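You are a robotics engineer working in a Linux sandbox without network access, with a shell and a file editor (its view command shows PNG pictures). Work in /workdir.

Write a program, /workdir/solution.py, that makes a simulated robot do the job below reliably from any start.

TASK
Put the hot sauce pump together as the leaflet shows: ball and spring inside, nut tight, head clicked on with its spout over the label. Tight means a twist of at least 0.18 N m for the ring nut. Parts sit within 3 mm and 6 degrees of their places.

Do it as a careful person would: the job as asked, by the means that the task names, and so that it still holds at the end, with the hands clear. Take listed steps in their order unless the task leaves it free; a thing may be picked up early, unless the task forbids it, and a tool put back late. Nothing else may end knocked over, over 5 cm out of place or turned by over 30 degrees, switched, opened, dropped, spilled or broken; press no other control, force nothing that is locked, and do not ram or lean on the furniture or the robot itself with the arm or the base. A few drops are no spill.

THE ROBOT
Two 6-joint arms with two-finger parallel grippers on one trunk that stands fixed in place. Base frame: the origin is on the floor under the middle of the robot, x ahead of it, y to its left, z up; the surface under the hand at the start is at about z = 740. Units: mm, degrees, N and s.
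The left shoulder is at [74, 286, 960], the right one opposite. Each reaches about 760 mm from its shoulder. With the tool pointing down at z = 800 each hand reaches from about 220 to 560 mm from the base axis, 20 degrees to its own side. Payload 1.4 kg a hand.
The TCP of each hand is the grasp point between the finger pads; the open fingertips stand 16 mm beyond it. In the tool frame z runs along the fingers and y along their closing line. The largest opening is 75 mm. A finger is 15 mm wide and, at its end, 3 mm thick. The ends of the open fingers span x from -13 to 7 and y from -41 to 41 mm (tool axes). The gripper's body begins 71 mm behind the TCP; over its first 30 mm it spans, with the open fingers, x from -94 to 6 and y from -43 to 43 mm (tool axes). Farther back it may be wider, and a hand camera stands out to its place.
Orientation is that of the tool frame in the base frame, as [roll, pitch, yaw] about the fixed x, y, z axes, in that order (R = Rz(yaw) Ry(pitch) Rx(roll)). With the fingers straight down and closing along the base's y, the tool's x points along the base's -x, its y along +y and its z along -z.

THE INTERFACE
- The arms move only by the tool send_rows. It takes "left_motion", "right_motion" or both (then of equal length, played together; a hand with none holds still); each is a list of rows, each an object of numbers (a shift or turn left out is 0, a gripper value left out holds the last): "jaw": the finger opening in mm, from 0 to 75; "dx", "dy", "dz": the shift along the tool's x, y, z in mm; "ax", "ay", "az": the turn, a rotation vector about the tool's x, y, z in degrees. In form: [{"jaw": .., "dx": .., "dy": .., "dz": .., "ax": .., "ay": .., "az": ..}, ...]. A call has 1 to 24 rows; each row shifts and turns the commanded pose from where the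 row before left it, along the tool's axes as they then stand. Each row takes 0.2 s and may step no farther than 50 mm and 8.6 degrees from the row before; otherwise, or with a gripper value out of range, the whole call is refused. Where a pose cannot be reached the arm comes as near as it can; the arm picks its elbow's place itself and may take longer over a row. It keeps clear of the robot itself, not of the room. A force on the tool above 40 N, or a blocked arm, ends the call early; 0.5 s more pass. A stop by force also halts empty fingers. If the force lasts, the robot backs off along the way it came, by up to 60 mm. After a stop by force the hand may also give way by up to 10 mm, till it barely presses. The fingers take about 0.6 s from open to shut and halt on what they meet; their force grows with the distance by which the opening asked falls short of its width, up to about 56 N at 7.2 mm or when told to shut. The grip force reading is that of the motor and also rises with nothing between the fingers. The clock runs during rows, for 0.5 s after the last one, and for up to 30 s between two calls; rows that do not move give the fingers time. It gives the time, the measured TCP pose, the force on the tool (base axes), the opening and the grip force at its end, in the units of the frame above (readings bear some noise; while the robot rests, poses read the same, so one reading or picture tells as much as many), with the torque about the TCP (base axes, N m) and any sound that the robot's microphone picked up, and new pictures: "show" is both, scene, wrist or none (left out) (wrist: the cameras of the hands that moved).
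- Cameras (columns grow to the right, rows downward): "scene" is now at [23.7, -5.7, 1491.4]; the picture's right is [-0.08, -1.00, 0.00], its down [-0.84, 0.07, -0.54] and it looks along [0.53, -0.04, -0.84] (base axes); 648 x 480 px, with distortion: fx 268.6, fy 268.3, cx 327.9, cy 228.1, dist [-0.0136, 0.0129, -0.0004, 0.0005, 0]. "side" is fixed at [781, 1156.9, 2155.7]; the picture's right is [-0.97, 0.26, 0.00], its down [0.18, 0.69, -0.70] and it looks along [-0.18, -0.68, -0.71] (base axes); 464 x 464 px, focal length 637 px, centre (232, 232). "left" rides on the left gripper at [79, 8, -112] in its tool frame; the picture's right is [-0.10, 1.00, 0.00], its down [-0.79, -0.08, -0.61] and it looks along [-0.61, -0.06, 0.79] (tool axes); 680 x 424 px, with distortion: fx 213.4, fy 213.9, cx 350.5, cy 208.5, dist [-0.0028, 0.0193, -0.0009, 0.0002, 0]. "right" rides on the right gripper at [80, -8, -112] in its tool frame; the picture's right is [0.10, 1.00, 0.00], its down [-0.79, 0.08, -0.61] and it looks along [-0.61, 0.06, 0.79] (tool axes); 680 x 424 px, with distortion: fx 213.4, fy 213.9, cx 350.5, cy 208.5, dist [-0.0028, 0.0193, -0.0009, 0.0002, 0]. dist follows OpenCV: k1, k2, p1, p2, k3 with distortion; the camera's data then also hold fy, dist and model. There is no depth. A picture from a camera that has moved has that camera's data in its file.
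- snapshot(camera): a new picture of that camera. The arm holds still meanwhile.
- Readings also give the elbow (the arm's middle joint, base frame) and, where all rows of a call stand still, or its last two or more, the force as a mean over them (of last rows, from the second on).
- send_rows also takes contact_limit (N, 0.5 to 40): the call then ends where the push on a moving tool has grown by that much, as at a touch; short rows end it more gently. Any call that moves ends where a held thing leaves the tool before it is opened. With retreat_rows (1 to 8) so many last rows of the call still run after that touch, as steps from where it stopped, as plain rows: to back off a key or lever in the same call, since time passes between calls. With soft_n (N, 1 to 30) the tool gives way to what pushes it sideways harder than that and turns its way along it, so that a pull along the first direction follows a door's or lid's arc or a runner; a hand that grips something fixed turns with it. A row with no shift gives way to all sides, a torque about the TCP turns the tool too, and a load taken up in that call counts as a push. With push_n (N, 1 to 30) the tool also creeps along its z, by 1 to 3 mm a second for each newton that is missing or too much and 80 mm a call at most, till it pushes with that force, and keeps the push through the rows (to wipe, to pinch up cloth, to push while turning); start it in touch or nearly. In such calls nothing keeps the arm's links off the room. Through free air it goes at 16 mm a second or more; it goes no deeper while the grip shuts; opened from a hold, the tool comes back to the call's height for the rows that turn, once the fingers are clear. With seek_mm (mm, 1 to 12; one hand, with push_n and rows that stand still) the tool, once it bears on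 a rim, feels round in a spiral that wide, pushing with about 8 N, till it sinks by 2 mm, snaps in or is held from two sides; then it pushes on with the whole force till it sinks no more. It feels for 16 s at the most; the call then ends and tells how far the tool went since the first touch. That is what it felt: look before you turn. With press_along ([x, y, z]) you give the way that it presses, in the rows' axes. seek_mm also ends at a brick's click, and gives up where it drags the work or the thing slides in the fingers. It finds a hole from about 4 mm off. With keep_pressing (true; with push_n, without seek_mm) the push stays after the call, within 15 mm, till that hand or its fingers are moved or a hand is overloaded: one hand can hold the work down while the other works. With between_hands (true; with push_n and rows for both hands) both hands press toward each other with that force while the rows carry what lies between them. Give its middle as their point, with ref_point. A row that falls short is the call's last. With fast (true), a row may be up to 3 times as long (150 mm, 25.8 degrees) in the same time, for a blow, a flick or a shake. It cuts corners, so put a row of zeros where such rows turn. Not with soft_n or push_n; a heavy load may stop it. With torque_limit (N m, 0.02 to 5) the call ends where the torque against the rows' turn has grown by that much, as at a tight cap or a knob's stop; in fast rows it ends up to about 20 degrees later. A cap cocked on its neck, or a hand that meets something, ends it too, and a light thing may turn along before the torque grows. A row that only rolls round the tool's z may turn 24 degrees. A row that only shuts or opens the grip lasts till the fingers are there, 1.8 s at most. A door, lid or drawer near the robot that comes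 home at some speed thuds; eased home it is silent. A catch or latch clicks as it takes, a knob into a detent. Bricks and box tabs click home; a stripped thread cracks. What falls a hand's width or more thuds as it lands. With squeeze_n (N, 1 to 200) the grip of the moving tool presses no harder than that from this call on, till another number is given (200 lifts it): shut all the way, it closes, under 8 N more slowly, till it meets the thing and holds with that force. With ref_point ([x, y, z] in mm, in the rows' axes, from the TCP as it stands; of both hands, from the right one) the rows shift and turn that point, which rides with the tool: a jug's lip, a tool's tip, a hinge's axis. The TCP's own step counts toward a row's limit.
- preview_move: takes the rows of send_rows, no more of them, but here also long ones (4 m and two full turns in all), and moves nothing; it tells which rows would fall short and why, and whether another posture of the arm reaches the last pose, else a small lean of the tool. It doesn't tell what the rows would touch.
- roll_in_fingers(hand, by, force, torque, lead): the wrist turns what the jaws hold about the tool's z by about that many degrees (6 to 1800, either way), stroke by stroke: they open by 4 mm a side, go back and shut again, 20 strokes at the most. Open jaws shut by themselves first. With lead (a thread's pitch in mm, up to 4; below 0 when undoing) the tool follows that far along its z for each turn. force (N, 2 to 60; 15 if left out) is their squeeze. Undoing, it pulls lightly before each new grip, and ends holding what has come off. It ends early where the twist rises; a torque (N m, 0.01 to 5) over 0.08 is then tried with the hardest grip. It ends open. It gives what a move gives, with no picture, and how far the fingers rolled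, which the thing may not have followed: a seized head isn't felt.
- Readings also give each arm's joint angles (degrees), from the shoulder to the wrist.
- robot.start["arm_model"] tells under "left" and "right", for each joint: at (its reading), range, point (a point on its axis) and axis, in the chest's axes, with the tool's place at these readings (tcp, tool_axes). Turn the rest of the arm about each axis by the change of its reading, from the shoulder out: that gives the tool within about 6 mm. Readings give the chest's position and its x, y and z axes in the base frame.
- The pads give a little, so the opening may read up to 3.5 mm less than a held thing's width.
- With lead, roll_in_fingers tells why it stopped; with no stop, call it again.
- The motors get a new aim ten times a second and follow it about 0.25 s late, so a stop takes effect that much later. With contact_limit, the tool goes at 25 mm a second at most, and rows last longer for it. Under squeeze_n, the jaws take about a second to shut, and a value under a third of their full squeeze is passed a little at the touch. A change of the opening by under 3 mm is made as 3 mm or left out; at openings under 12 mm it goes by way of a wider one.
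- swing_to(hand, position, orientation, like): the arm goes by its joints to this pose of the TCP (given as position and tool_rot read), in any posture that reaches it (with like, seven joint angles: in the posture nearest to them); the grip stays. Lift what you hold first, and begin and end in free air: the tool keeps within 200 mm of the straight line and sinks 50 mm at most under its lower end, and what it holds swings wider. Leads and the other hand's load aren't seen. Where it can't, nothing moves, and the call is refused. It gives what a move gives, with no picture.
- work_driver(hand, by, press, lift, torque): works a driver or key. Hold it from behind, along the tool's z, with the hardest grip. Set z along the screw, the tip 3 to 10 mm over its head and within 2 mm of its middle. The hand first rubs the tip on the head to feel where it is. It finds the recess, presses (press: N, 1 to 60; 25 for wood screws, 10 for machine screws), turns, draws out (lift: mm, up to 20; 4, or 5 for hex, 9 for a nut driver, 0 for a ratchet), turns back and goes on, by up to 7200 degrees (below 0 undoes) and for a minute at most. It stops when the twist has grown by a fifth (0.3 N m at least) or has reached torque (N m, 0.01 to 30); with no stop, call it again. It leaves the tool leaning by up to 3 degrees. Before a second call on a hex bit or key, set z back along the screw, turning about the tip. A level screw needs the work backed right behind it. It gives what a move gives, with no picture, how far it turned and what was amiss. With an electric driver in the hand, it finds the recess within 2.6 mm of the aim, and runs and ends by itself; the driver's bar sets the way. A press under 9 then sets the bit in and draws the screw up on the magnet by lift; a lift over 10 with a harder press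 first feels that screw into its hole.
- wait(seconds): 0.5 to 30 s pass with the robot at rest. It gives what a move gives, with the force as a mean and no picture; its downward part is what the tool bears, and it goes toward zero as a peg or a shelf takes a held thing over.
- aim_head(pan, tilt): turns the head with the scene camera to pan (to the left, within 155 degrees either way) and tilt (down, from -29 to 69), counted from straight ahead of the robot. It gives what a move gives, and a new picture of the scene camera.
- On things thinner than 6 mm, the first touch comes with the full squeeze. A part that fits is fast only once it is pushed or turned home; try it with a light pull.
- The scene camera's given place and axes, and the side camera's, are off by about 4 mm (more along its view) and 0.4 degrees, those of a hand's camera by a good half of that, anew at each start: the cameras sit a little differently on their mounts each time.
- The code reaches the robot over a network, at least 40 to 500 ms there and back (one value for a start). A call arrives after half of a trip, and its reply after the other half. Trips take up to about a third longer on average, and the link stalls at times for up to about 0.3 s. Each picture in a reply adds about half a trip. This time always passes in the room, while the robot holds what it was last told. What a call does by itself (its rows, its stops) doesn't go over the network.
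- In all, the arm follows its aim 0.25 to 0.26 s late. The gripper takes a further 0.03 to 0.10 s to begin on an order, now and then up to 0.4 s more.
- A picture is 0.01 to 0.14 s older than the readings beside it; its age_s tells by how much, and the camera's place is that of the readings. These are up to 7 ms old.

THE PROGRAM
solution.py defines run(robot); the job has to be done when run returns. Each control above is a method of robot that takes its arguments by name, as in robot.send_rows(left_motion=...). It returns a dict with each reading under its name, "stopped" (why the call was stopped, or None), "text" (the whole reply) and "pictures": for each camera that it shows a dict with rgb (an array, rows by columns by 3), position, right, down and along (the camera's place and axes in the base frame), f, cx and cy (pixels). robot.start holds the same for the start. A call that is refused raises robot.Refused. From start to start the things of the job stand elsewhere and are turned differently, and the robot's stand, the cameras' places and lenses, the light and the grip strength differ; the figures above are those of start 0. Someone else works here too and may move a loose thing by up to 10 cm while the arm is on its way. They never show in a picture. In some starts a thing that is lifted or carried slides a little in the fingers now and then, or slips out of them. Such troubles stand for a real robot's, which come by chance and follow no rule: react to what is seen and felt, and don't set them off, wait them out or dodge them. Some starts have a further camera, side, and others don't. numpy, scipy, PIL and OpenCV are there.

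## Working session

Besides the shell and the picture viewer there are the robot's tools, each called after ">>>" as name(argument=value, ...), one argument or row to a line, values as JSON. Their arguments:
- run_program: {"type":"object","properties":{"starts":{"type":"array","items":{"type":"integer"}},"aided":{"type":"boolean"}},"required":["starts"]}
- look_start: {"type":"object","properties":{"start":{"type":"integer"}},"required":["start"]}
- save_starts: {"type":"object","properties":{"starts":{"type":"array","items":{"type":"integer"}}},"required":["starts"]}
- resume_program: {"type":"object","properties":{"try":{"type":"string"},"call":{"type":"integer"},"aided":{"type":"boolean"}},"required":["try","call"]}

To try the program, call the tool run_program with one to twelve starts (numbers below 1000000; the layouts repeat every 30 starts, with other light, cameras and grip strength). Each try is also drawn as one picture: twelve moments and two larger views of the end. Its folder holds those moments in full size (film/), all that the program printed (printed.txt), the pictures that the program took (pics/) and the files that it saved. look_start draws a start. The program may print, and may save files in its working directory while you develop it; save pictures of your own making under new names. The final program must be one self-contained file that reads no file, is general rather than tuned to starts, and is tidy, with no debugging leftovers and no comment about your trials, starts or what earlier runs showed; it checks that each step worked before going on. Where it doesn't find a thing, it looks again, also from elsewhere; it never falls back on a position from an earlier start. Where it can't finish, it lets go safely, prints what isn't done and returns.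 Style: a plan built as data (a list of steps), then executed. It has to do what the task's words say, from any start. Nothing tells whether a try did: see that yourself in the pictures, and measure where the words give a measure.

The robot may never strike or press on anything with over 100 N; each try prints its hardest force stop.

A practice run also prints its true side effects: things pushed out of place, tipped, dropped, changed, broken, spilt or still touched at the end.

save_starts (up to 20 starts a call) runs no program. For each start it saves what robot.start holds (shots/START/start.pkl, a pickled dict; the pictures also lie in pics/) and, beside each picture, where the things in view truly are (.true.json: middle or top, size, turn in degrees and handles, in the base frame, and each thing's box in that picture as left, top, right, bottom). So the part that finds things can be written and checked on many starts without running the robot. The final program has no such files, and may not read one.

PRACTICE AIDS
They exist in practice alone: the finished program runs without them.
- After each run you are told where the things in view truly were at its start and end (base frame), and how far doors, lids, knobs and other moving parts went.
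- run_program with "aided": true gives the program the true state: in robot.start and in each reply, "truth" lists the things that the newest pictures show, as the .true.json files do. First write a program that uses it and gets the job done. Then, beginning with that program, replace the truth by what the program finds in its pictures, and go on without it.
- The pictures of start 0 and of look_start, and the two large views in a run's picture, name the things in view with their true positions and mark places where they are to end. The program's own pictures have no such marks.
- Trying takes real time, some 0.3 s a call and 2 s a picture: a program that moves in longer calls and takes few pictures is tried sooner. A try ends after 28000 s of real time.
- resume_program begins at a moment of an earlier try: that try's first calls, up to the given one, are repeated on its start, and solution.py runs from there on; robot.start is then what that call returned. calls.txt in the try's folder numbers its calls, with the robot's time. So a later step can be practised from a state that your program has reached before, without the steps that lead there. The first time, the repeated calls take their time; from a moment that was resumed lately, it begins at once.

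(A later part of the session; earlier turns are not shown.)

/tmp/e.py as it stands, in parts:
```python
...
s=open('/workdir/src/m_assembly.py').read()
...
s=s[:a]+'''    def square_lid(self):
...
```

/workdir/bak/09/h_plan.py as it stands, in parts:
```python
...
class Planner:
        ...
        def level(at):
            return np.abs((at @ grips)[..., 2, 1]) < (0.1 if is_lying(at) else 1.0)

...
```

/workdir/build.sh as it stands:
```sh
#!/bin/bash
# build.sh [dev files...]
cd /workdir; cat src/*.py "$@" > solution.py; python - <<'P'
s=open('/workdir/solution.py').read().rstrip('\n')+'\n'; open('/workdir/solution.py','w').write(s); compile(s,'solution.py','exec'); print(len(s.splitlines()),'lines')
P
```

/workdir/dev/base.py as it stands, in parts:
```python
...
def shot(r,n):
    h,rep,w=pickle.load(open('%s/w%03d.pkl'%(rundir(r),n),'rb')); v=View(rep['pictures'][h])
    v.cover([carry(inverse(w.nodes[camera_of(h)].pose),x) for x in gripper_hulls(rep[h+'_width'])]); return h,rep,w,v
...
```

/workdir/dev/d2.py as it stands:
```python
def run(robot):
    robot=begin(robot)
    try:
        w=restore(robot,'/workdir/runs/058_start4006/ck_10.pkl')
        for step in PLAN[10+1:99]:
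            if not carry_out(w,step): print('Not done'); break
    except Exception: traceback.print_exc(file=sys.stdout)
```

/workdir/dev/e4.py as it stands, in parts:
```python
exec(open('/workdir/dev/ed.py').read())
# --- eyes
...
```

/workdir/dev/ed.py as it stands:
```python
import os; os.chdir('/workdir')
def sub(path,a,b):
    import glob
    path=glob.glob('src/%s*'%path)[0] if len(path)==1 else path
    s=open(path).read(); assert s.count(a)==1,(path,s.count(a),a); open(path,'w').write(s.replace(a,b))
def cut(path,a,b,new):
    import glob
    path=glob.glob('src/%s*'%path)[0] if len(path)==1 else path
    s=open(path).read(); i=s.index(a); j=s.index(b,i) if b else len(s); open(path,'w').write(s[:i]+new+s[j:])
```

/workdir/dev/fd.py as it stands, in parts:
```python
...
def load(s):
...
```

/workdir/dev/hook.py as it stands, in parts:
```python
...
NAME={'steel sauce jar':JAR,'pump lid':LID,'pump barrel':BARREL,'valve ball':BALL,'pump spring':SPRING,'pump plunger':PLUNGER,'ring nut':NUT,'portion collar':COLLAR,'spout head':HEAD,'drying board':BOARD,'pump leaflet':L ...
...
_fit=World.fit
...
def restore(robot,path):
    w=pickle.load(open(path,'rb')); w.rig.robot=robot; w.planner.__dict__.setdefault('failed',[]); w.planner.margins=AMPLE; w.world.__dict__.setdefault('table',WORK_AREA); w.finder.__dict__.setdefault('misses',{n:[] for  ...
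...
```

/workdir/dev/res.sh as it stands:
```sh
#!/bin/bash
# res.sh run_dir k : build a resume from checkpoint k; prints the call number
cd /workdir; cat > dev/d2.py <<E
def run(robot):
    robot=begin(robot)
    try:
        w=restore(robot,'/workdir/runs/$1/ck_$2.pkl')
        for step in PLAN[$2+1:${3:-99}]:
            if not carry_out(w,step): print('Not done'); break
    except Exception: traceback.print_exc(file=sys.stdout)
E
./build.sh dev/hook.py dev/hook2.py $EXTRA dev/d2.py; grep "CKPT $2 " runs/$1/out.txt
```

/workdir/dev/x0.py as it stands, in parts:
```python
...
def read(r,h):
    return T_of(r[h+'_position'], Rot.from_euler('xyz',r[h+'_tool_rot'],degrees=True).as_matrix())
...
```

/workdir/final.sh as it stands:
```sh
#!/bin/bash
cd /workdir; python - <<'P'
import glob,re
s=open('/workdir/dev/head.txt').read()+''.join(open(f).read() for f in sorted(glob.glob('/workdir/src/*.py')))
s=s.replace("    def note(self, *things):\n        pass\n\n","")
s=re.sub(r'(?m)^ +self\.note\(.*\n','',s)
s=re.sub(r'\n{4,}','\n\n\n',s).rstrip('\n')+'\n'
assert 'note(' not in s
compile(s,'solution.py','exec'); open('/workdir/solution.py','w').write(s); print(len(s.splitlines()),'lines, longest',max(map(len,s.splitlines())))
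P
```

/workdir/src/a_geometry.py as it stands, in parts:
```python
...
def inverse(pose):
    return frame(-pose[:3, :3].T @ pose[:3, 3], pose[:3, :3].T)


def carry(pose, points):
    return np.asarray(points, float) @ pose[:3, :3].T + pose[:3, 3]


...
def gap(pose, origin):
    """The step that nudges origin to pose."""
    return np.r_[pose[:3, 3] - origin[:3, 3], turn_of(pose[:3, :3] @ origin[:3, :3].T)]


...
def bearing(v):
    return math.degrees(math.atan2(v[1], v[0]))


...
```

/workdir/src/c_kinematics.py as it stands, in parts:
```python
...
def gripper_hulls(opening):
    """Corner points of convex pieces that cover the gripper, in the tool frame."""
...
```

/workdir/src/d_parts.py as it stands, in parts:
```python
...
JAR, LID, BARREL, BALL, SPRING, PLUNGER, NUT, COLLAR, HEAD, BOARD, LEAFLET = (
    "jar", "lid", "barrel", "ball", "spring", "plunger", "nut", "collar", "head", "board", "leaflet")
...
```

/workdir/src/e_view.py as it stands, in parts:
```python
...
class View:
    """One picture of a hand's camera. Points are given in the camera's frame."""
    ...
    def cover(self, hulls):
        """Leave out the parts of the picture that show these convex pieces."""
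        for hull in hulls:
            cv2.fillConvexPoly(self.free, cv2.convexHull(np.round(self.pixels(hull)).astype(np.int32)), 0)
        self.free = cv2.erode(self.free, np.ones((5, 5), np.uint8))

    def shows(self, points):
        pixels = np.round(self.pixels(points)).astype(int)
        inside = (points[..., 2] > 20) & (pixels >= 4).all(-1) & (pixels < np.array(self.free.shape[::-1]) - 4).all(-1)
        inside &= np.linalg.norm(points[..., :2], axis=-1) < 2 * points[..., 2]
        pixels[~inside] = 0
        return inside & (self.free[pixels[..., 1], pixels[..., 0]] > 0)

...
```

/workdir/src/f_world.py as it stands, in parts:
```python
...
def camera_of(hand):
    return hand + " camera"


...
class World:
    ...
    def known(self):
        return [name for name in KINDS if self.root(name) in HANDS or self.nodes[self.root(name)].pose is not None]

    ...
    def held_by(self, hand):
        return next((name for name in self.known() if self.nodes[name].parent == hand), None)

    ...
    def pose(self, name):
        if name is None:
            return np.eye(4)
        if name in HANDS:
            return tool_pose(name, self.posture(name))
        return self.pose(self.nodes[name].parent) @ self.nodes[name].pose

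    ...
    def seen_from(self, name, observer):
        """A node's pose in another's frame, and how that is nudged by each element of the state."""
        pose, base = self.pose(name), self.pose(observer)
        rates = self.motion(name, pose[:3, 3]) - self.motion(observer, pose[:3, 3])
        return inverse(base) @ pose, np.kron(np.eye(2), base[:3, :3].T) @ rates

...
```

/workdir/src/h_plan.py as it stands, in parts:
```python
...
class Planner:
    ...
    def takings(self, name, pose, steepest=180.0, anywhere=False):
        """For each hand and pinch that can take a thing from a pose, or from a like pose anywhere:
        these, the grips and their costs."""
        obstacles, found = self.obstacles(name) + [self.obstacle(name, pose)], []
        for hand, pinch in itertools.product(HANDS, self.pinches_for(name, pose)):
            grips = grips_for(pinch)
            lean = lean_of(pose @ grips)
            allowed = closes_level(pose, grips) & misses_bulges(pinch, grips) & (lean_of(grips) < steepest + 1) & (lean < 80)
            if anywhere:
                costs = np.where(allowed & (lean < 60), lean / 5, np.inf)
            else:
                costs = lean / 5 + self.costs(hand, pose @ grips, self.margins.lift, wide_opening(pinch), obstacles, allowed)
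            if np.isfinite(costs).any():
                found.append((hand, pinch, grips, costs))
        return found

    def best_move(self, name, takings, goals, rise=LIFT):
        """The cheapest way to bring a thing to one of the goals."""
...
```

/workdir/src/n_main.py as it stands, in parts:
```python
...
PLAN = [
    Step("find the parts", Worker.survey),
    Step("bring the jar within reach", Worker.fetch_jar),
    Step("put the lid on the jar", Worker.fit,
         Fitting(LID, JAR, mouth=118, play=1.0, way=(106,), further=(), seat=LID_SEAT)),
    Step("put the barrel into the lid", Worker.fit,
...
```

View /workdir/v/a.png

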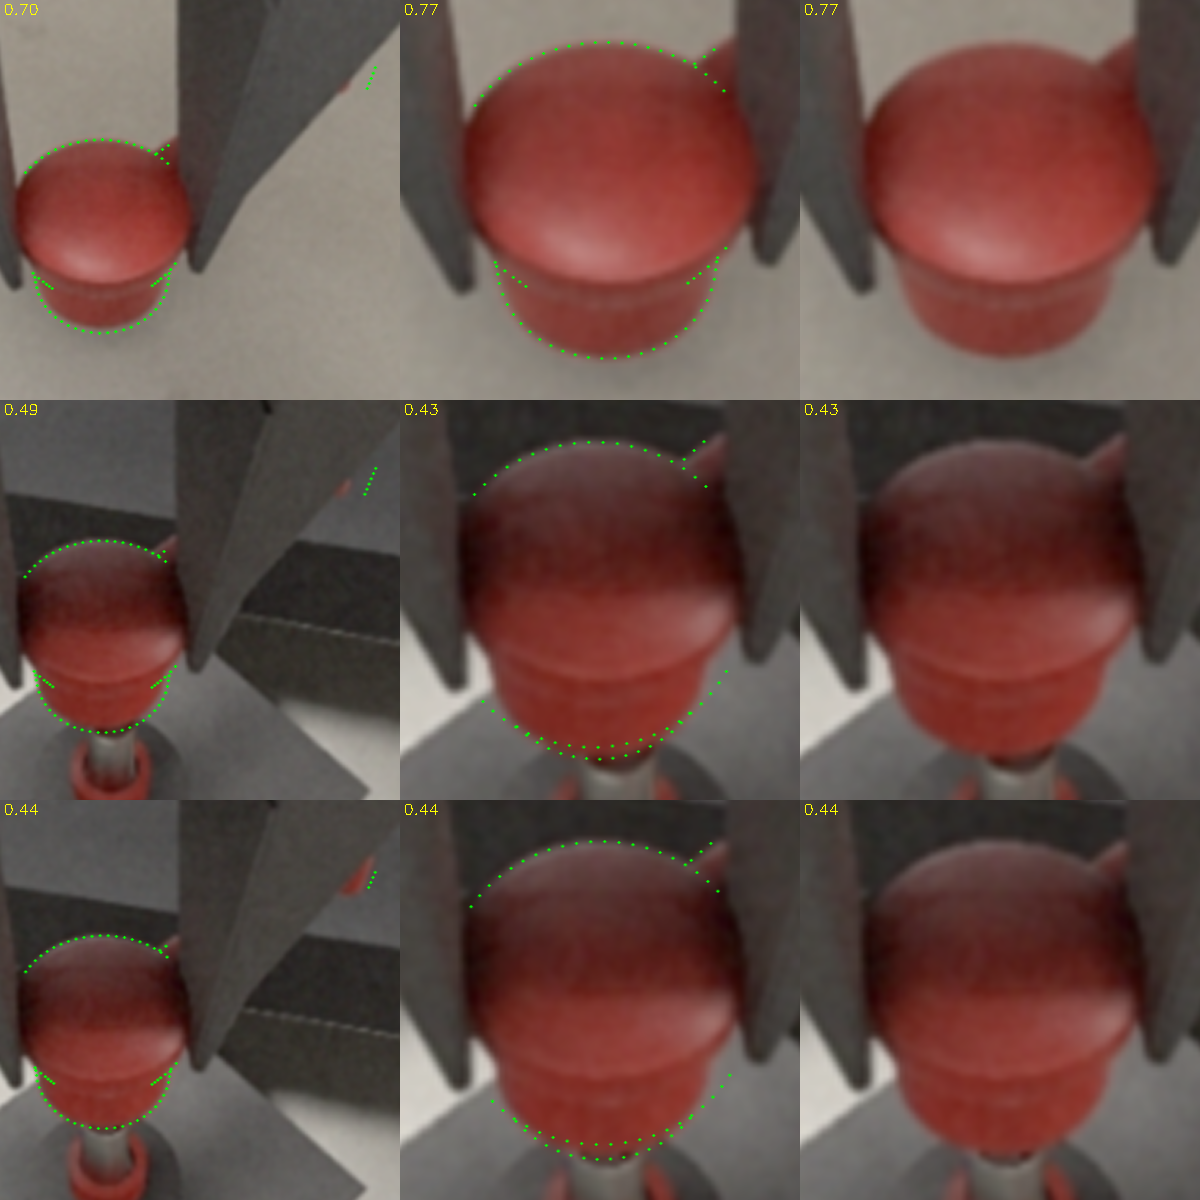

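```bash
cd /workdir && cat > /tmp/a.py <<'P'
exec(open('/workdir/dev/base.py').read())
import re
from multiprocessing import Pool
def job(d):
    try: L=open(d+'/out.txt').read().splitlines()
    except Exception: return []
    out=[]; held=False
    for i,l in enumerate(L):
        if 'after pick head' in l:
            pics=[m for m in L[i:i+8] if m.startswith('    pic')]
            if not pics: continue
            n=int(pics[0].split()[1])
            try: h,rep,w=pickle.load(open('%s/w%03d.pkl'%(d,n),'rb'))
            except Exception as e: continue
            if w.held_by(h)!=HEAD or w.pose(HEAD)[2,2]<.9: continue
            try:
                v=View(rep['pictures'][h]); v.cover([carry(inverse(w.nodes[camera_of(h)].pose),x) for x in gripper_hulls(rep[h+'_width'])])
                exp=w.seen_from(HEAD,camera_of(h))[0]; f=_fit(w,v,h,HEAD)
            except Exception as e: continue
            P=w.nodes[HEAD].pose; spin=bearing(P[:3,:3]@-Y)
            sp=np.array([(0,-y,19) for y in range(25,90,5)],float); vis=v.shows(carry(exp,sp)).mean()
            tr={NAME.get(t['name']):t for t in rep.get('truth',[])}
            out.append((round(spin),'vis %.2f'%vis,'score %.2f'%f.score,'turn',gap(f.pose,exp)[3:].round(1).tolist(),'tilt',tr.get(HEAD,{}).get('tilt'),d[-14:],n))
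    return out
with Pool(8) as p: R=sum(p.map(job,sorted(glob.glob('runs/0[345]*_start*'))),[])
for r in sorted(R): print(*r)
P
python /tmp/a.py; grep -n "def grips_for" -A16 src/h_plan.py; grep -n "def costs" -A26 src/h_plan.py
```

```text
-180 vis 1.00 score 0.62 turn [-1.9, -0.5, 0.9] tilt 1 /058_start4024 164
-180 vis 1.00 score 0.67 turn [-6.8, -0.1, 0.8] tilt 1 s/048_start153 180
-180 vis 1.00 score 0.70 turn [-1.4, -0.2, 1.0] tilt 1 s/048_start154 149
-180 vis 1.00 score 0.91 turn [-0.7, -0.1, -0.1] tilt 0 s/046_start160 161
-175 vis 1.00 score 0.66 turn [-5.2, -0.8, 0.8] tilt 1 s/044_start138 173
-175 vis 1.00 score 0.91 turn [-0.4, 0.2, -0.3] tilt 1 s/049_start170 198
-175 vis 1.00 score 0.91 turn [-0.3, -0.2, -0.2] tilt 0 /051_start2020 171
-170 vis 1.00 score 0.85 turn [0.3, -0.6, 1.1] tilt 1 s/040_start110 197
-165 vis 1.00 score 0.64 turn [-6.0, 0.1, -0.1] tilt 1 s/040_start118 158
-165 vis 1.00 score 0.74 turn [0.2, 0.0, -1.2] tilt 1 /058_start4001 180
-164 vis 1.00 score 0.77 turn [-0.9, -0.2, 0.2] tilt 1 s/048_start161 272
-159 vis 0.46 score 0.84 turn [3.9, 0.0, 0.3] tilt 0 /051_start2009 207
-144 vis 0.15 score 0.85 turn [-1.7, -0.3, 0.3] tilt 1 /051_start2004 199
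-140 vis 0.08 score 0.73 turn [3.7, 2.2, 0.0] tilt 1 ns/031_start77 25
-140 vis 0.08 score 0.78 turn [3.0, 3.0, -1.3] tilt 1 /051_start1007 23
-140 vis 0.08 score 0.88 turn [-1.5, -0.4, 0.5] tilt 2 /051_start1007 148
-140 vis 0.15 score 0.77 turn [-1.8, 0.5, 0.5] tilt 1 s/043_start114 174
-140 vis 0.15 score 0.84 turn [-1.1, -0.3, 0.9] tilt 1 s/046_start152 164
-140 vis 0.15 score 0.85 turn [-2.0, 0.0, 0.9] tilt 2 ns/039_start77 225
-139 vis 0.08 score 0.85 turn [-1.2, -0.7, 0.4] tilt 2 ns/031_start77 160
-126 vis 0.00 score 0.81 turn [3.2, 1.1, -0.8] tilt 3 s/049_start169 162
-125 vis 0.00 score 0.00 turn [0.0, 0.0, 0.0] tilt 1 /058_start4006 177
-125 vis 0.00 score 0.00 turn [0.0, 0.0, 0.0] tilt 1 /058_start4006 237
-125 vis 0.00 score 0.00 turn [0.0, 0.0, 0.0] tilt 1 /059_start4006 6
-125 vis 0.00 score 0.00 turn [0.0, 0.0, 0.0] tilt 1 s/043_start136 153
-121 vis 0.23 score 0.87 turn [2.9, 1.2, -1.3] tilt 3 s/040_start109 158
-119 vis 0.46 score 0.85 turn [0.7, 2.2, -0.9] tilt 1 ns/031_start79 168
-117 vis 0.46 score 0.84 turn [2.2, 1.5, -0.8] tilt 2 s/049_start170 190
-114 vis 0.62 score 0.84 turn [0.5, 4.5, -1.3] tilt 0 s/040_start110 188
-58 vis 0.92 score 0.85 turn [0.8, -3.8, 1.0] tilt 1 s/043_start112 156
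-57 vis 1.00 score 0.88 turn [0.7, -1.6, 0.1] tilt 0 ns/035_start82 16
-55 vis 1.00 score 0.80 turn [1.8, -4.3, 3.3] tilt 0 /058_start4006 294
-51 vis 0.92 score 0.86 turn [1.7, -3.3, 1.9] tilt 1 s/049_start164 176
-46 vis 0.92 score 0.81 turn [1.5, -1.2, -0.0] tilt 0 s/043_start112 164
-46 vis 0.92 score 0.88 turn [1.7, -2.9, 0.0] tilt 1 s/049_start169 170
-46 vis 1.00 score 0.82 turn [2.8, -2.8, 0.0] tilt 1 ns/034_start82 95
-46 vis 1.00 score 0.89 turn [1.8, -1.8, 0.5] tilt 0 s/040_start109 166
-46 vis 1.00 score 0.90 turn [0.8, -2.1, 0.2] tilt 0 ns/031_start79 176
-45 vis 1.00 score 0.79 turn [0.7, 0.5, 0.9] tilt 2 s/046_start179 197
-45 vis 1.00 score 0.79 turn [1.7, -3.2, -0.1] tilt 0 s/048_start158 163
-45 vis 1.00 score 0.84 turn [2.1, 0.6, -0.2] tilt 0 /051_start2025 25
-45 vis 1.00 score 0.86 turn [2.3, 0.3, 0.6] tilt 1 s/044_start135 25
-44 vis 0.85 score 0.85 turn [0.5, -1.5, 0.3] tilt 1 s/048_start158 154
-40 vis 1.00 score 0.81 turn [2.6, -2.7, -0.8] tilt 1 ns/035_start82 24
-35 vis 1.00 score 0.90 turn [1.0, -2.5, -0.4] tilt 0 /051_start2015 175
-31 vis 1.00 score 0.87 turn [1.2, -0.6, 0.4] tilt 1 s/044_start125 167
-30 vis 1.00 score 0.85 turn [1.9, -1.9, 0.2] tilt 0 s/048_start162 185
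-26 vis 1.00 score 0.81 turn [1.1, 0.4, -0.1] tilt 2 /059_start4006 66
-25 vis 1.00 score 0.84 turn [1.6, -0.4, 0.3] tilt 1 s/046_start150 177
-25 vis 1.00 score 0.85 turn [0.7, -0.9, -0.4] tilt 0 s/048_start159 239
-20 vis 1.00 score 0.79 turn [3.8, -1.4, 1.8] tilt 1 ns/031_start81 152
-20 vis 1.00 score 0.87 turn [1.3, -1.1, 0.1] tilt 1 /051_start2025 189
-17 vis 1.00 score 0.84 turn [0.4, 0.2, 0.1] tilt 0 s/046_start151 153
-15 vis 1.00 score 0.80 turn [2.0, 0.3, -0.2] tilt 1 s/049_start167 21
-15 vis 1.00 score 0.83 turn [1.3, -0.9, 0.1] tilt 0 /058_start4013 150
-15 vis 1.00 score 0.84 turn [0.5, -1.6, -0.0] tilt 1 s/043_start113 138
-15 vis 1.00 score 0.85 turn [0.6, -1.4, 0.3] tilt 0 ns/031_start83 146
-10 vis 1.00 score 0.83 turn [1.9, -0.2, -0.2] tilt 1 s/044_start135 141
-6 vis 1.00 score 0.86 turn [-0.4, 0.0, 0.3] tilt 0 s/044_start133 161
-5 vis 1.00 score 0.72 turn [3.3, -0.6, 0.7] tilt 1 s/049_start171 159
-5 vis 1.00 score 0.77 turn [4.2, -0.6, 1.0] tilt 1 s/040_start111 166
-5 vis 1.00 score 0.82 turn [-1.2, 0.0, -0.7] tilt 2 s/044_start133 169
-5 vis 1.00 score 0.85 turn [1.1, 0.3, 0.9] tilt 0 s/049_start167 160
0 vis 1.00 score 0.82 turn [0.3, 0.3, 0.4] tilt 1 s/044_start126 154
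20 vis 1.00 score 0.83 turn [3.2, -0.5, -1.0] tilt 0 s/046_start160 170
27 vis 1.00 score 0.84 turn [-1.2, 0.3, -0.4] tilt 2 s/046_start179 42
32 vis 1.00 score 0.85 turn [-0.9, 1.1, 0.6] tilt 2 /051_start2009 30
35 vis 1.00 score 0.76 turn [-2.0, 0.9, 0.9] tilt 1 s/046_start151 161
50 vis 1.00 score 0.69 turn [-3.2, 1.0, -1.2] tilt 0 s/043_start147 145
50 vis 1.00 score 0.87 turn [1.5, 2.4, -0.6] tilt 0 ns/037_start83 157
58 vis 1.00 score 0.67 turn [-0.2, 5.9, 0.7] tilt 10 s/048_start159 223
140 vis 0.08 score 0.81 turn [3.9, 0.8, -0.2] tilt 1 /051_start2020 179
140 vis 0.08 score 0.86 turn [-1.2, 0.1, -1.0] tilt 1 s/040_start106 369
145 vis 0.15 score 0.67 turn [-0.2, -1.2, -0.4] tilt 1 s/040_start117 328
145 vis 0.15 score 0.86 turn [-1.5, 0.3, -0.9] tilt 0 s/044_start145 197
150 vis 0.23 score 0.85 turn [-1.3, 1.0, -1.4] tilt 1 s/049_start176 205
152 vis 0.38 score 0.88 turn [1.9, -0.8, -0.1] tilt 1 s/044_start145 188
155 vis 0.31 score 0.85 turn [-1.4, 0.3, -1.6] tilt 1 ns/031_start86 183
155 vis 0.31 score 0.87 turn [-0.9, 0.3, -0.5] tilt 0 /058_start4016 190
160 vis 0.54 score 0.61 turn [-2.1, 0.9, -1.2] tilt 15 s/048_start154 140
165 vis 0.85 score 0.81 turn [4.7, -1.0, -0.1] tilt 1 /058_start3007 211
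168 vis 1.00 score 0.85 turn [0.6, -0.7, 0.2] tilt 1 /058_start4024 154
170 vis 1.00 score 0.83 turn [0.2, 0.9, -1.9] tilt 1 s/040_start117 359
175 vis 1.00 score 0.81 turn [-0.0, -0.6, -0.4] tilt 2 s/040_start117 376
175 vis 1.00 score 0.84 turn [-1.3, -0.2, -0.4] tilt 2 s/040_start117 406
175 vis 1.00 score 0.84 turn [-0.8, 0.7, 0.0] tilt 2 s/040_start117 477
175 vis 1.00 score 0.84 turn [-0.7, -0.7, -0.0] tilt 2 s/040_start117 457
175 vis 1.00 score 0.84 turn [-0.5, -0.1, 0.2] tilt 1 s/040_start117 442
175 vis 1.00 score 0.85 turn [-1.1, 0.5, -0.0] tilt 2 s/040_start117 424
175 vis 1.00 score 0.85 turn [-0.7, -0.3, -0.5] tilt 2 s/040_start117 392
85:def grips_for(pinch):
86-    """Tool poses in a thing's frame, for each heading and tilt."""
87-    pad, headings = pad_point(pinch), np.array((90, 270) if pinch.out else HEADINGS)[:, None]
88-    axes = about(2, headings) @ about(0, (90, -90)) if pinch.endwise else pointing(headings, TILTS)
89-    too_low = pinch.floor - pinch.height - (axes @ (FINGER_CORNERS - pad).T)[..., 2, :].min(-1)
90-    return frames(pinch.point() + np.maximum(too_low, 0)[..., None] * Z - axes @ pad, axes)
91-
92-
93-def closes_level(poses, grips):
94-    """Whether the fingers close along a level line, as they must on a fallen thing."""
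95-    return np.abs((poses @ grips)[..., 2, 1]) < np.where(is_fallen(poses), 0.1, 0.9)
96-
97-
98-def misses_bulges(pinch, grips):
99-    """Whether the fingers close clear of the thing's wider sections."""
100-    clear, axes = np.ones(grips.shape[:-2], bool), grips[..., :3, :3]
101-    for height, aside in itertools.product(pinch.bulges, (-12, 0, 12)):
197:    def costs(self, hand, tools, rise, opening, obstacles, allowed=True):
198-        """The cost of each tool pose, which must also work when raised and when drawn back."""
199-        cost = np.full(tools.shape[:-2], np.inf)
200-        able = allowed & (tools[..., 2, 2] < 0.2)
201-        variants = [tools[able], frames(tools[able][:, :3, 3] + rise * Z, tools[able][:, :3, :3])]
202-        variants += [tools[able] @ frame(-back * Z) for back in (HOVER / 2, HOVER)]
203-        postures = posture_for(hand, np.stack(variants, -3))
204-        room = room_in_joints(postures).min(-1)
205-        able[able] = roomy = room > self.margins.joints
206-        if roomy.any():
207-            postures, spheres = postures[roomy], hand_spheres(opening)
208-            spheres[spheres[:, 2] > 5, 3] -= 4
209-            above = self.clearance(hand, postures[:, 0], spheres, [])
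210-            clear = np.minimum(self.clearance(hand, postures, spheres, obstacles, floor=-math.inf), 16)
211-            wrist = np.abs(postures[:, 0] - JOINT_ZERO)
212-            fair = 60 / np.minimum(room[roomy], 20) + wrist[:, 4] / 12 + wrist[:, 5] / 40 + 20 / np.clip(above, 1, 16)
213-            fair += 40 / np.maximum(clear.min(-1) + 0.2 * clear.mean(-1), 1) + 5 * np.maximum(2 - clear.min(-1), 0)
214-            cost[able] = np.where((clear.min(-1) > self.margins.room) & (above > self.margins.table), fair, np.inf)
215-        for tried_hand, tried in self.failed:
216-            cost += 5 * (tried_hand == hand) * (np.linalg.norm((tools - tried) * (1, 1, 1, 0.012), axis=(-2, -1)) < 0.5)
217-        return cost
218-
219-    def takings(self, name, pose, steepest=180.0, anywhere=False):
220-        """For each hand and pinch that can take a thing from a pose, or from a like pose anywhere:
221-        these, the grips and their costs."""
222-        obstacles, found = self.obstacles(name) + [self.obstacle(name, pose)], []
223-        for hand, pinch in itertools.product(HANDS, self.pinches_for(name, pose)):
```

```bash
cd /workdir && sed -n 1,30p src/h_plan.py && python - <<'P'
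exec(open('/workdir/dev/ed.py').read())
sub('h','''def misses_bulges(pinch, grips):
''','''def hides_spout(grips):
    """Whether a finger stands between the hand's camera and the head's spout, which alone shows how the head leans."""
    return np.abs(np.degrees(np.arctan2(np.abs(grips[..., 1, 1]), -grips[..., 1, 0])) - 132) < 14


def misses_bulges(pinch, grips):
''')
sub('h','''found.append((hand, pinch, grips, costs))''','''found.append((hand, pinch, grips, costs + 15 * (name == HEAD) * hides_spout(grips)))''')
P
cat > /tmp/a.py <<'P'
exec(open('/workdir/dev/base.py').read())
for r,n in (('058:4006',177),('058:4006',294),('051:2004',199),('058:4016',190),('040:109',158)):
    h,rep,w,v=shot(r,n); g=inverse(w.nodes[HEAD].pose); print(r,n,bearing(w.nodes[HEAD].pose[:3,:3]@-Y),hides_spout(g))
import glob
for d in sorted(glob.glob('runs/0[45][1368]_*/ck_9.pkl')+glob.glob('runs/058_*/ck_10.pkl'))[-22:]:
    try: w=restore(None,d)
    except Exception as e: continue
    if HEAD not in w.world.known() or w.world.nodes[HEAD].parent: continue
    f=[s.fitting for s in PLAN if s.fitting and s.fitting.part==HEAD][0]; out=[]
    hs=hides_spout
    for on in (0,1):
        hides_spout=hs if on else (lambda g:0)
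        m=w.planner.best_move(HEAD,w.planner.takings(HEAD,w.world.pose(HEAD),f.steepest),[w.level(LID,73)],33)
        out.append('%s %.1f %s'%(m.hand,m.cost,m.hand and round(bearing(inverse(m.grip)[:3,:3]@-Y))))
    hides_spout=hs
    print(d,out)
P
python /tmp/a.py
```

```text
# --------------------------------------------------------------------------- choosing grips, places and paths

HEADINGS = np.arange(0.0, 360.0, 5.0)
TILTS = np.r_[-165.0, -150, -140:-120:5, -120:-60:15, -60:40:10, 38:60:3, 63, 68, 75:120:15, 120:141:5, 150:181:15]
PLATFORM = Shape([Block(250, 480, 0, 895, at=frame((-80, 0, 0))), Round(70, 895, 1500)])
EDGE_ROOM = 25.0
SPOTS = np.array([(x, y, TABLE) for x in range(250, 560, 30) for y in range(-450, 361, 30)], float)
PARKED = np.array([-35.0, -10.0, 95.0, 70.0, 90.0, 0.0])
RAISED = np.array([0.0, 0.0, 72.0, 72.0, 90.0, 0.0])
HOVER = 45.0
LIFT = 35.0


@dataclass
class Margins:
    """What a grip has to leave free: degrees in the joints, and mm to the table, to obstacles and for lifting."""
    joints: float
    table: float
    room: float
    lift: float
    gape: float


AMPLE, TIGHT = Margins(3.5, 2.0, 2.0, LIFT, 1.0), Margins(1.2, 0.0, -3.0, 15.0, 0.5)


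@dataclass
class Move:
    """A way to take a thing and to put it down: the tool's pose on it as it is taken, and the tool's at the end."""
    cost: float = math.inf
058:4006 177 -124.92772258565593 True
058:4006 294 -55.07593115273447 False
051:2004 199 -144.49009302282604 True
058:4016 190 154.55009623546246 False
040:109 158 -120.92672794673517 True
runs/048_start158/ck_9.pkl ['None inf None', 'None inf None']
runs/048_start159/ck_9.pkl ['left 37.7 60', 'left 37.7 60']
runs/048_start161/ck_9.pkl ['left 22.5 -165', 'left 22.5 -165']
runs/048_start162/ck_9.pkl ['left 26.7 -30', 'left 26.7 -30']
runs/051_start1007/ck_9.pkl ['left 16.3 -140', 'left 16.4 -150']
runs/051_start2004/ck_9.pkl ['left 20.3 -145', 'left 21.4 -150']
runs/051_start2009/ck_9.pkl ['left 24.3 -45', 'left 24.3 -45']
runs/051_start2015/ck_9.pkl ['left 23.8 -35', 'left 23.8 -35']
runs/051_start2020/ck_9.pkl ['None inf None', 'None inf None']
runs/051_start2025/ck_9.pkl ['left 17.7 -20', 'left 17.7 -20']
runs/058_start3007/ck_10.pkl ['left 23.5 165', 'left 23.5 165']
runs/058_start3007/ck_9.pkl ['left 23.7 165', 'left 23.7 165']
runs/058_start4001/ck_10.pkl ['left 18.4 -165', 'left 18.4 -165']
runs/058_start4001/ck_9.pkl ['left 19.2 -165', 'left 19.2 -165']
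runs/058_start4006/ck_10.pkl ['left 24.3 -125', 'left 29.5 60']
runs/058_start4006/ck_9.pkl ['left 24.3 -125', 'left 29.4 60']
runs/058_start4013/ck_10.pkl ['left 19.3 -15', 'left 19.3 -15']
runs/058_start4013/ck_9.pkl ['left 19.3 -15', 'left 19.3 -15']
runs/058_start4016/ck_10.pkl ['left 18.7 155', 'left 18.7 155']
runs/058_start4016/ck_9.pkl ['left 18.7 155', 'left 18.7 155']
runs/058_start4024/ck_10.pkl ['None inf None', 'None inf None']
runs/058_start4024/ck_9.pkl ['None inf None', 'None inf None']
```

```bash
cd /workdir && bash dev/res.sh 058_start4006 10
```

```text
2867 lines
CKPT 10 call 397
```

>>> resume_program(
  try="058_start4006",
  call=397,
  aided=true,
)

```text
start 4006: the program ran to its end; ended at 1379 s after 47 calls; force stops 0; side effects: none; picture: runs/060_start4006/film.png
truly, at the start (base frame, mm): steel sauce jar middle [545.0, -61.0, 796.0], turned -127.0 degrees; pump lid middle [251.0, 128.0, 755.0], turned -169.0 degrees; pump barrel middle [387.0, -275.0, 806.0], turned -151.0 degrees; valve ball middle [533.0, -462.0, 747.0], turned 128.0 degrees; pump spring middle [361.0, -153.0, 751.0], turned -131.0 degrees; pump plunger middle [474.0, -411.0, 780.0], turned 27.0 degrees; portion collar middle [378.0, -101.0, 747.0], turned 77.0 degrees; ring nut middle [601.0, -218.0, 750.0], turned 152.0 degrees; spout head middle [498.0, 198.0, 754.0], turned 86.0 degrees; drying board middle [395.0, -268.0, 762.0], turned -62.0 degrees
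truly, at the end (base frame, mm): steel sauce jar middle [308.0, 46.0, 796.0], turned -127.0 degrees; pump lid middle [308.0, 46.0, 860.0], turned -126.0 degrees; pump plunger middle [308.0, 46.0, 885.0], turned 98.0 degrees; portion collar middle [307.0, 46.0, 889.0], turned 95.0 degrees; ring nut middle [308.0, 46.0, 871.0], turned -172.0 degrees; spout head middle [273.0, 71.0, 926.0], turned -126.0 degrees; drying board middle [395.0, -268.0, 762.0], turned -62.0 degrees
```

```bash
cd /workdir && sed -E 's/([0-9]\.[0-9][0-9])[0-9]+/\1/g' runs/060_start4006/out.txt | grep -v "^    pic" | cut -c1-200 | head -40
```

```text
===== click the head on
  [0 1255s] fit head left 29.50 0.0
  [10 1282s] pick miss [-0.32  2.12 -0.89]
  [12 1284s] grip 36.7 60.2
   after pick head [499, 205] z[775, 806] yaw92.0 tilt3
  [18 1302s] brought 106 [ 0.52  0.42 -2.63  0.26  0.04  0.04]
  [19 1306s] brought 86 [ 0.44 -1.02 -0.37  0.1   0.05  0.09]
  [20 1310s] brought 86 [-0.89  0.36 -2.3   0.36  0.26 -0.1 ]
  [21 1314s] brought 86 [ 0.13 -0.29 -0.84  0.11  0.08  0.17]
  [22 1318s] brought 73 [ 0.05 -0.42  3.22 -0.35 -0.39 -0.17]
  [23 1320s] pressed 10 [-1.3, 0.5, 9.5] 
  [24 1322s] pressed 16 [0.4, 0.5, 15.0] 
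  [25 1324s] pressed 21 [-1.4, 1.4, 20.0] 
   SOUND ['heard: snap']
  [26 1326s] pressed 25 [0.2, -0.6, 22.7]  snap
  TRUTH head [273, 71] z[911, 941] yaw-126.0 tilt1 | jar [308, 46] z[740, 853] yaw-127.0 tilt0 | plunger [308, 46] z[845, 926] yaw98.0 tilt0 cpu 2
CKPT 11 call 30
===== turn the spout over the label
  [32 1340s] lid 0.85 [-0.02  0.07 -0.    0.51  0.13 -0.  ]
  [36 1351s] lid 0.49 [ 0.02  0.04 -0.    0.28 -0.12 -0.  ]
  [36 1351s] square [ 0.    0.    1.33  0.28 -0.12 -0.  ]
  [45 1373s] spout [ 1.35 -0.61  0.   -0.09 -0.12 -0.24] 67.18
  TRUTH head [273, 71] z[911, 941] yaw-126.0 tilt1 | jar [308, 46] z[740, 853] yaw-127.0 tilt0 | plunger [308, 46] z[845, 926] yaw98.0 tilt0 cpu 2
CKPT 12 call 45
===== take the hands away
  TRUTH lid [308, 46] z[845, 875] yaw-126.0 tilt0
     | board [395, -268] z[740, 784] yaw-62.0 tilt0
     | jar [308, 46] z[740, 853] yaw-127.0 tilt0
     | leaflet [808, -12] z[740, 1005] yaw-98.0 tilt0
     | nut [308, 46] z[861, 882] yaw-172.0 tilt0
     | head [273, 71] z[911, 941] yaw-126.0 tilt1
     | collar [307, 46] z[882, 896] yaw95.0 tilt0
     | plunger [308, 46] z[845, 926] yaw98.0 tilt0 cpu 0
CKPT 13 call 47
```

```bash
cd /workdir && ./final.sh && python dev/lint.py; mkdir -p bak/18 && cp -r src solution.py bak/18/ && md5sum solution.py
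```

```text
2740 lines, longest 130
local edges {'eye'}
local depth {'eye'}
local floors {'free'}
3a89ef13b980ea4e39d4593d9cbeeecf  solution.py
```

>>> run_program(
  starts=[3012,3013,3015,3016,3018,3020],
)

```text
start 3012: the program ran to its end; ended at 1465 s after 458 calls; force stops 0; side effects: none; picture: runs/061_start3012/film.png
truly, at the start (base frame, mm): steel sauce jar middle [470.0, -50.0, 796.0], turned -98.0 degrees; pump lid middle [448.0, 127.0, 755.0], turned 85.0 degrees; pump barrel middle [409.0, -346.0, 792.0], turned 102.0 degrees; valve ball middle [545.0, -386.0, 747.0], turned -42.0 degrees; pump spring middle [292.0, -155.0, 751.0], turned 73.0 degrees; pump plunger middle [598.0, -43.0, 780.0], turned 107.0 degrees; portion collar middle [566.0, 185.0, 747.0], turned 133.0 degrees; ring nut middle [632.0, -127.0, 750.0], turned 30.0 degrees; spout head middle [518.0, 294.0, 754.0], turned -167.0 degrees; drying board middle [378.0, -246.0, 762.0], turned -95.0 degrees
truly, at the end (base frame, mm): steel sauce jar middle [309.0, -61.0, 796.0], turned -95.0 degrees; pump lid middle [309.0, -61.0, 860.0], turned 85.0 degrees; pump barrel middle [309.0, -61.0, 826.0], turned 156.0 degrees; pump spring middle [310.0, -60.0, 825.0], turned 1.0 degrees; pump plunger middle [309.0, -61.0, 885.0], turned 97.0 degrees; portion collar middle [309.0, -61.0, 889.0], turned 90.0 degrees; ring nut middle [309.0, -61.0, 871.0], turned 33.0 degrees; spout head middle [267.0, -58.0, 926.0], turned -94.0 degrees; drying board middle [378.0, -246.0, 762.0], turned -95.0 degrees
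The pump is together.

start 3013: the program ran to its end; ended at 1509 s after 447 calls; force stops 0; side effects: none; picture: runs/061_start3013/film.png
truly, at the start (base frame, mm): steel sauce jar middle [477.0, -133.0, 796.0], turned 101.0 degrees; pump lid middle [496.0, 37.0, 755.0], turned -76.0 degrees; pump barrel middle [471.0, -561.0, 792.0], turned 102.0 degrees; valve ball middle [539.0, -297.0, 761.0], turned -108.0 degrees; pump spring middle [392.0, -484.0, 760.0], turned 95.0 degrees; pump plunger middle [352.0, -451.0, 780.0], turned -78.0 degrees; portion collar middle [309.0, 55.0, 747.0], turned 175.0 degrees; ring nut middle [311.0, -227.0, 750.0], turned -11.0 degrees; spout head middle [579.0, 241.0, 754.0], turned -87.0 degrees; drying board middle [539.0, -333.0, 762.0], turned -87.0 degrees
truly, at the end (base frame, mm): steel sauce jar middle [308.0, -67.0, 796.0], turned 104.0 degrees; pump lid middle [308.0, -67.0, 860.0], turned 103.0 degrees; pump plunger middle [308.0, -67.0, 885.0], turned 66.0 degrees; portion collar middle [308.0, -67.0, 889.0], turned -174.0 degrees; ring nut middle [308.0, -67.0, 871.0], turned -17.0 degrees; spout head middle [349.0, -57.0, 926.0], turned 103.0 degrees; drying board middle [539.0, -334.0, 762.0], turned -87.0 degrees; red tape gun middle [329.0, 759.0, 769.0], turned 10.0 degrees
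put the lid on the jar: the lid does not sit right
The pump is together.

start 3015: the program ran to its end; ended at 1238 s after 400 calls; force stops 0; side effects: none; picture: runs/061_start3015/film.png
truly, at the start (base frame, mm): steel sauce jar middle [554.0, 117.0, 796.0], turned -124.0 degrees; pump lid middle [498.0, 282.0, 755.0], turned -91.0 degrees; pump barrel middle [433.0, -79.0, 792.0], turned -79.0 degrees; pump spring middle [451.0, -181.0, 774.0], turned -168.0 degrees; pump plunger middle [364.0, -93.0, 780.0], turned -86.0 degrees; portion collar middle [475.0, 383.0, 747.0], turned 96.0 degrees; ring nut middle [399.0, -319.0, 750.0], turned 29.0 degrees; spout head middle [330.0, 198.0, 754.0], turned -4.0 degrees; drying board middle [493.0, -163.0, 762.0], turned -82.0 degrees
truly, at the end (base frame, mm): steel sauce jar middle [304.0, 53.0, 796.0], turned -126.0 degrees; pump lid middle [304.0, 53.0, 860.0], turned -127.0 degrees; portion collar middle [303.0, 53.0, 889.0], turned 30.0 degrees; ring nut middle [304.0, 53.0, 871.0], turned 74.0 degrees; spout head middle [269.0, 79.0, 926.0], turned -126.0 degrees
put the spring into the barrel: the spring is not where it was
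The pump is together.

start 3016: the program ran to its end; ended at 1336 s after 428 calls; force stops 0; side effects: none; picture: runs/061_start3016/film.png
truly, at the start (base frame, mm): steel sauce jar middle [545.0, -61.0, 796.0], turned -127.0 degrees; pump lid middle [251.0, 128.0, 755.0], turned -169.0 degrees; pump barrel middle [387.0, -275.0, 806.0], turned -151.0 degrees; valve ball middle [533.0, -462.0, 747.0], turned 128.0 degrees; pump spring middle [361.0, -153.0, 751.0], turned -131.0 degrees; pump plunger middle [474.0, -411.0, 780.0], turned 27.0 degrees; portion collar middle [378.0, -101.0, 747.0], turned 77.0 degrees; ring nut middle [601.0, -218.0, 750.0], turned 152.0 degrees; spout head middle [498.0, 198.0, 754.0], turned 86.0 degrees; drying board middle [395.0, -268.0, 762.0], turned -62.0 degrees
truly, at the end (base frame, mm): steel sauce jar middle [312.0, 43.0, 796.0], turned -127.0 degrees; pump lid middle [312.0, 43.0, 860.0], turned -128.0 degrees; portion collar middle [311.0, 43.0, 889.0], turned 131.0 degrees; ring nut middle [312.0, 43.0, 871.0], turned -172.0 degrees; spout head middle [278.0, 69.0, 926.0], turned -128.0 degrees; drying board middle [395.0, -268.0, 762.0], turned -62.0 degrees
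The pump is together.

start 3018: the program ran to its end; ended at 1600 s after 495 calls; force stops 0; side effects: none; picture: runs/061_start3018/film.png
truly, at the start (base frame, mm): steel sauce jar middle [471.0, -140.0, 796.0], turned -89.0 degrees; pump lid middle [621.0, 99.0, 755.0], turned 163.0 degrees; pump barrel middle [611.0, -76.0, 792.0], turned -144.0 degrees; valve ball middle [552.0, -395.0, 747.0], turned 171.0 degrees; pump spring middle [354.0, -67.0, 760.0], turned 24.0 degrees; pump plunger middle [358.0, -403.0, 780.0], turned -147.0 degrees; portion collar middle [489.0, 151.0, 747.0], turned -150.0 degrees; ring nut middle [266.0, -358.0, 750.0], turned 156.0 degrees; spout head middle [439.0, 244.0, 754.0], turned 96.0 degrees; drying board middle [470.0, -330.0, 762.0], turned -90.0 degrees
truly, at the end (base frame, mm): steel sauce jar middle [297.0, -61.0, 796.0], turned -86.0 degrees; pump lid middle [297.0, -62.0, 860.0], turned 94.0 degrees; pump barrel middle [297.0, -62.0, 826.0], turned -112.0 degrees; pump spring middle [298.0, -63.0, 825.0], turned 116.0 degrees; pump plunger middle [297.0, -62.0, 885.0], turned -91.0 degrees; portion collar middle [297.0, -62.0, 889.0], turned 175.0 degrees; ring nut middle [297.0, -62.0, 871.0], turned 146.0 degrees; spout head middle [254.0, -65.0, 925.0], turned -86.0 degrees; drying board middle [470.0, -330.0, 762.0], turned -90.0 degrees; red tape gun middle [329.0, 759.0, 769.0], turned 10.0 degrees
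set the ring nut on the neck: the nut is not where it was
The pump is together.

start 3020: the program ran to its end; ended at 2594 s after 863 calls; force stops 13, the hardest at 51 N; side effects: none; picture: runs/061_start3020/film.png
truly, at the start (base frame, mm): steel sauce jar middle [584.0, 60.0, 796.0], turned 46.0 degrees; pump lid middle [478.0, 280.0, 755.0], turned -78.0 degrees; pump barrel middle [417.0, -25.0, 792.0], turned -5.0 degrees; valve ball middle [401.0, -106.0, 747.0], turned 136.0 degrees; pump spring middle [423.0, -268.0, 760.0], turned 147.0 degrees; pump plunger middle [629.0, -195.0, 780.0], turned 26.0 degrees; portion collar middle [435.0, 102.0, 747.0], turned 42.0 degrees; ring nut middle [580.0, -340.0, 750.0], turned -124.0 degrees; spout head middle [695.0, 237.0, 754.0], turned 15.0 degrees; drying board middle [550.0, -160.0, 762.0], turned -113.0 degrees
truly, at the end (base frame, mm): steel sauce jar middle [320.0, 59.0, 796.0], turned 44.0 degrees; pump lid middle [320.0, 59.0, 860.0], turned -136.0 degrees; pump plunger middle [634.0, -25.0, 751.0], turned -108.0 degrees; portion collar middle [320.0, 60.0, 889.0], turned -77.0 degrees; ring nut middle [320.0, 59.0, 871.0], turned -70.0 degrees; spout head middle [417.0, 218.0, 754.0], turned 58.0 degrees
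click the head on: the head does not click on
click the head on: the head does not click on
click the head on: the head does not click on
click the head on: the head does not click on
click the head on: the head does not click on
click the head on: the head does not click on
click the head on: the head does not click on
click the head on: the head does not click on
click the head on: the head does not click on
click the head on: the head does not click on
Not done: click the head on; turn the spout over the label; take the hands away.
```

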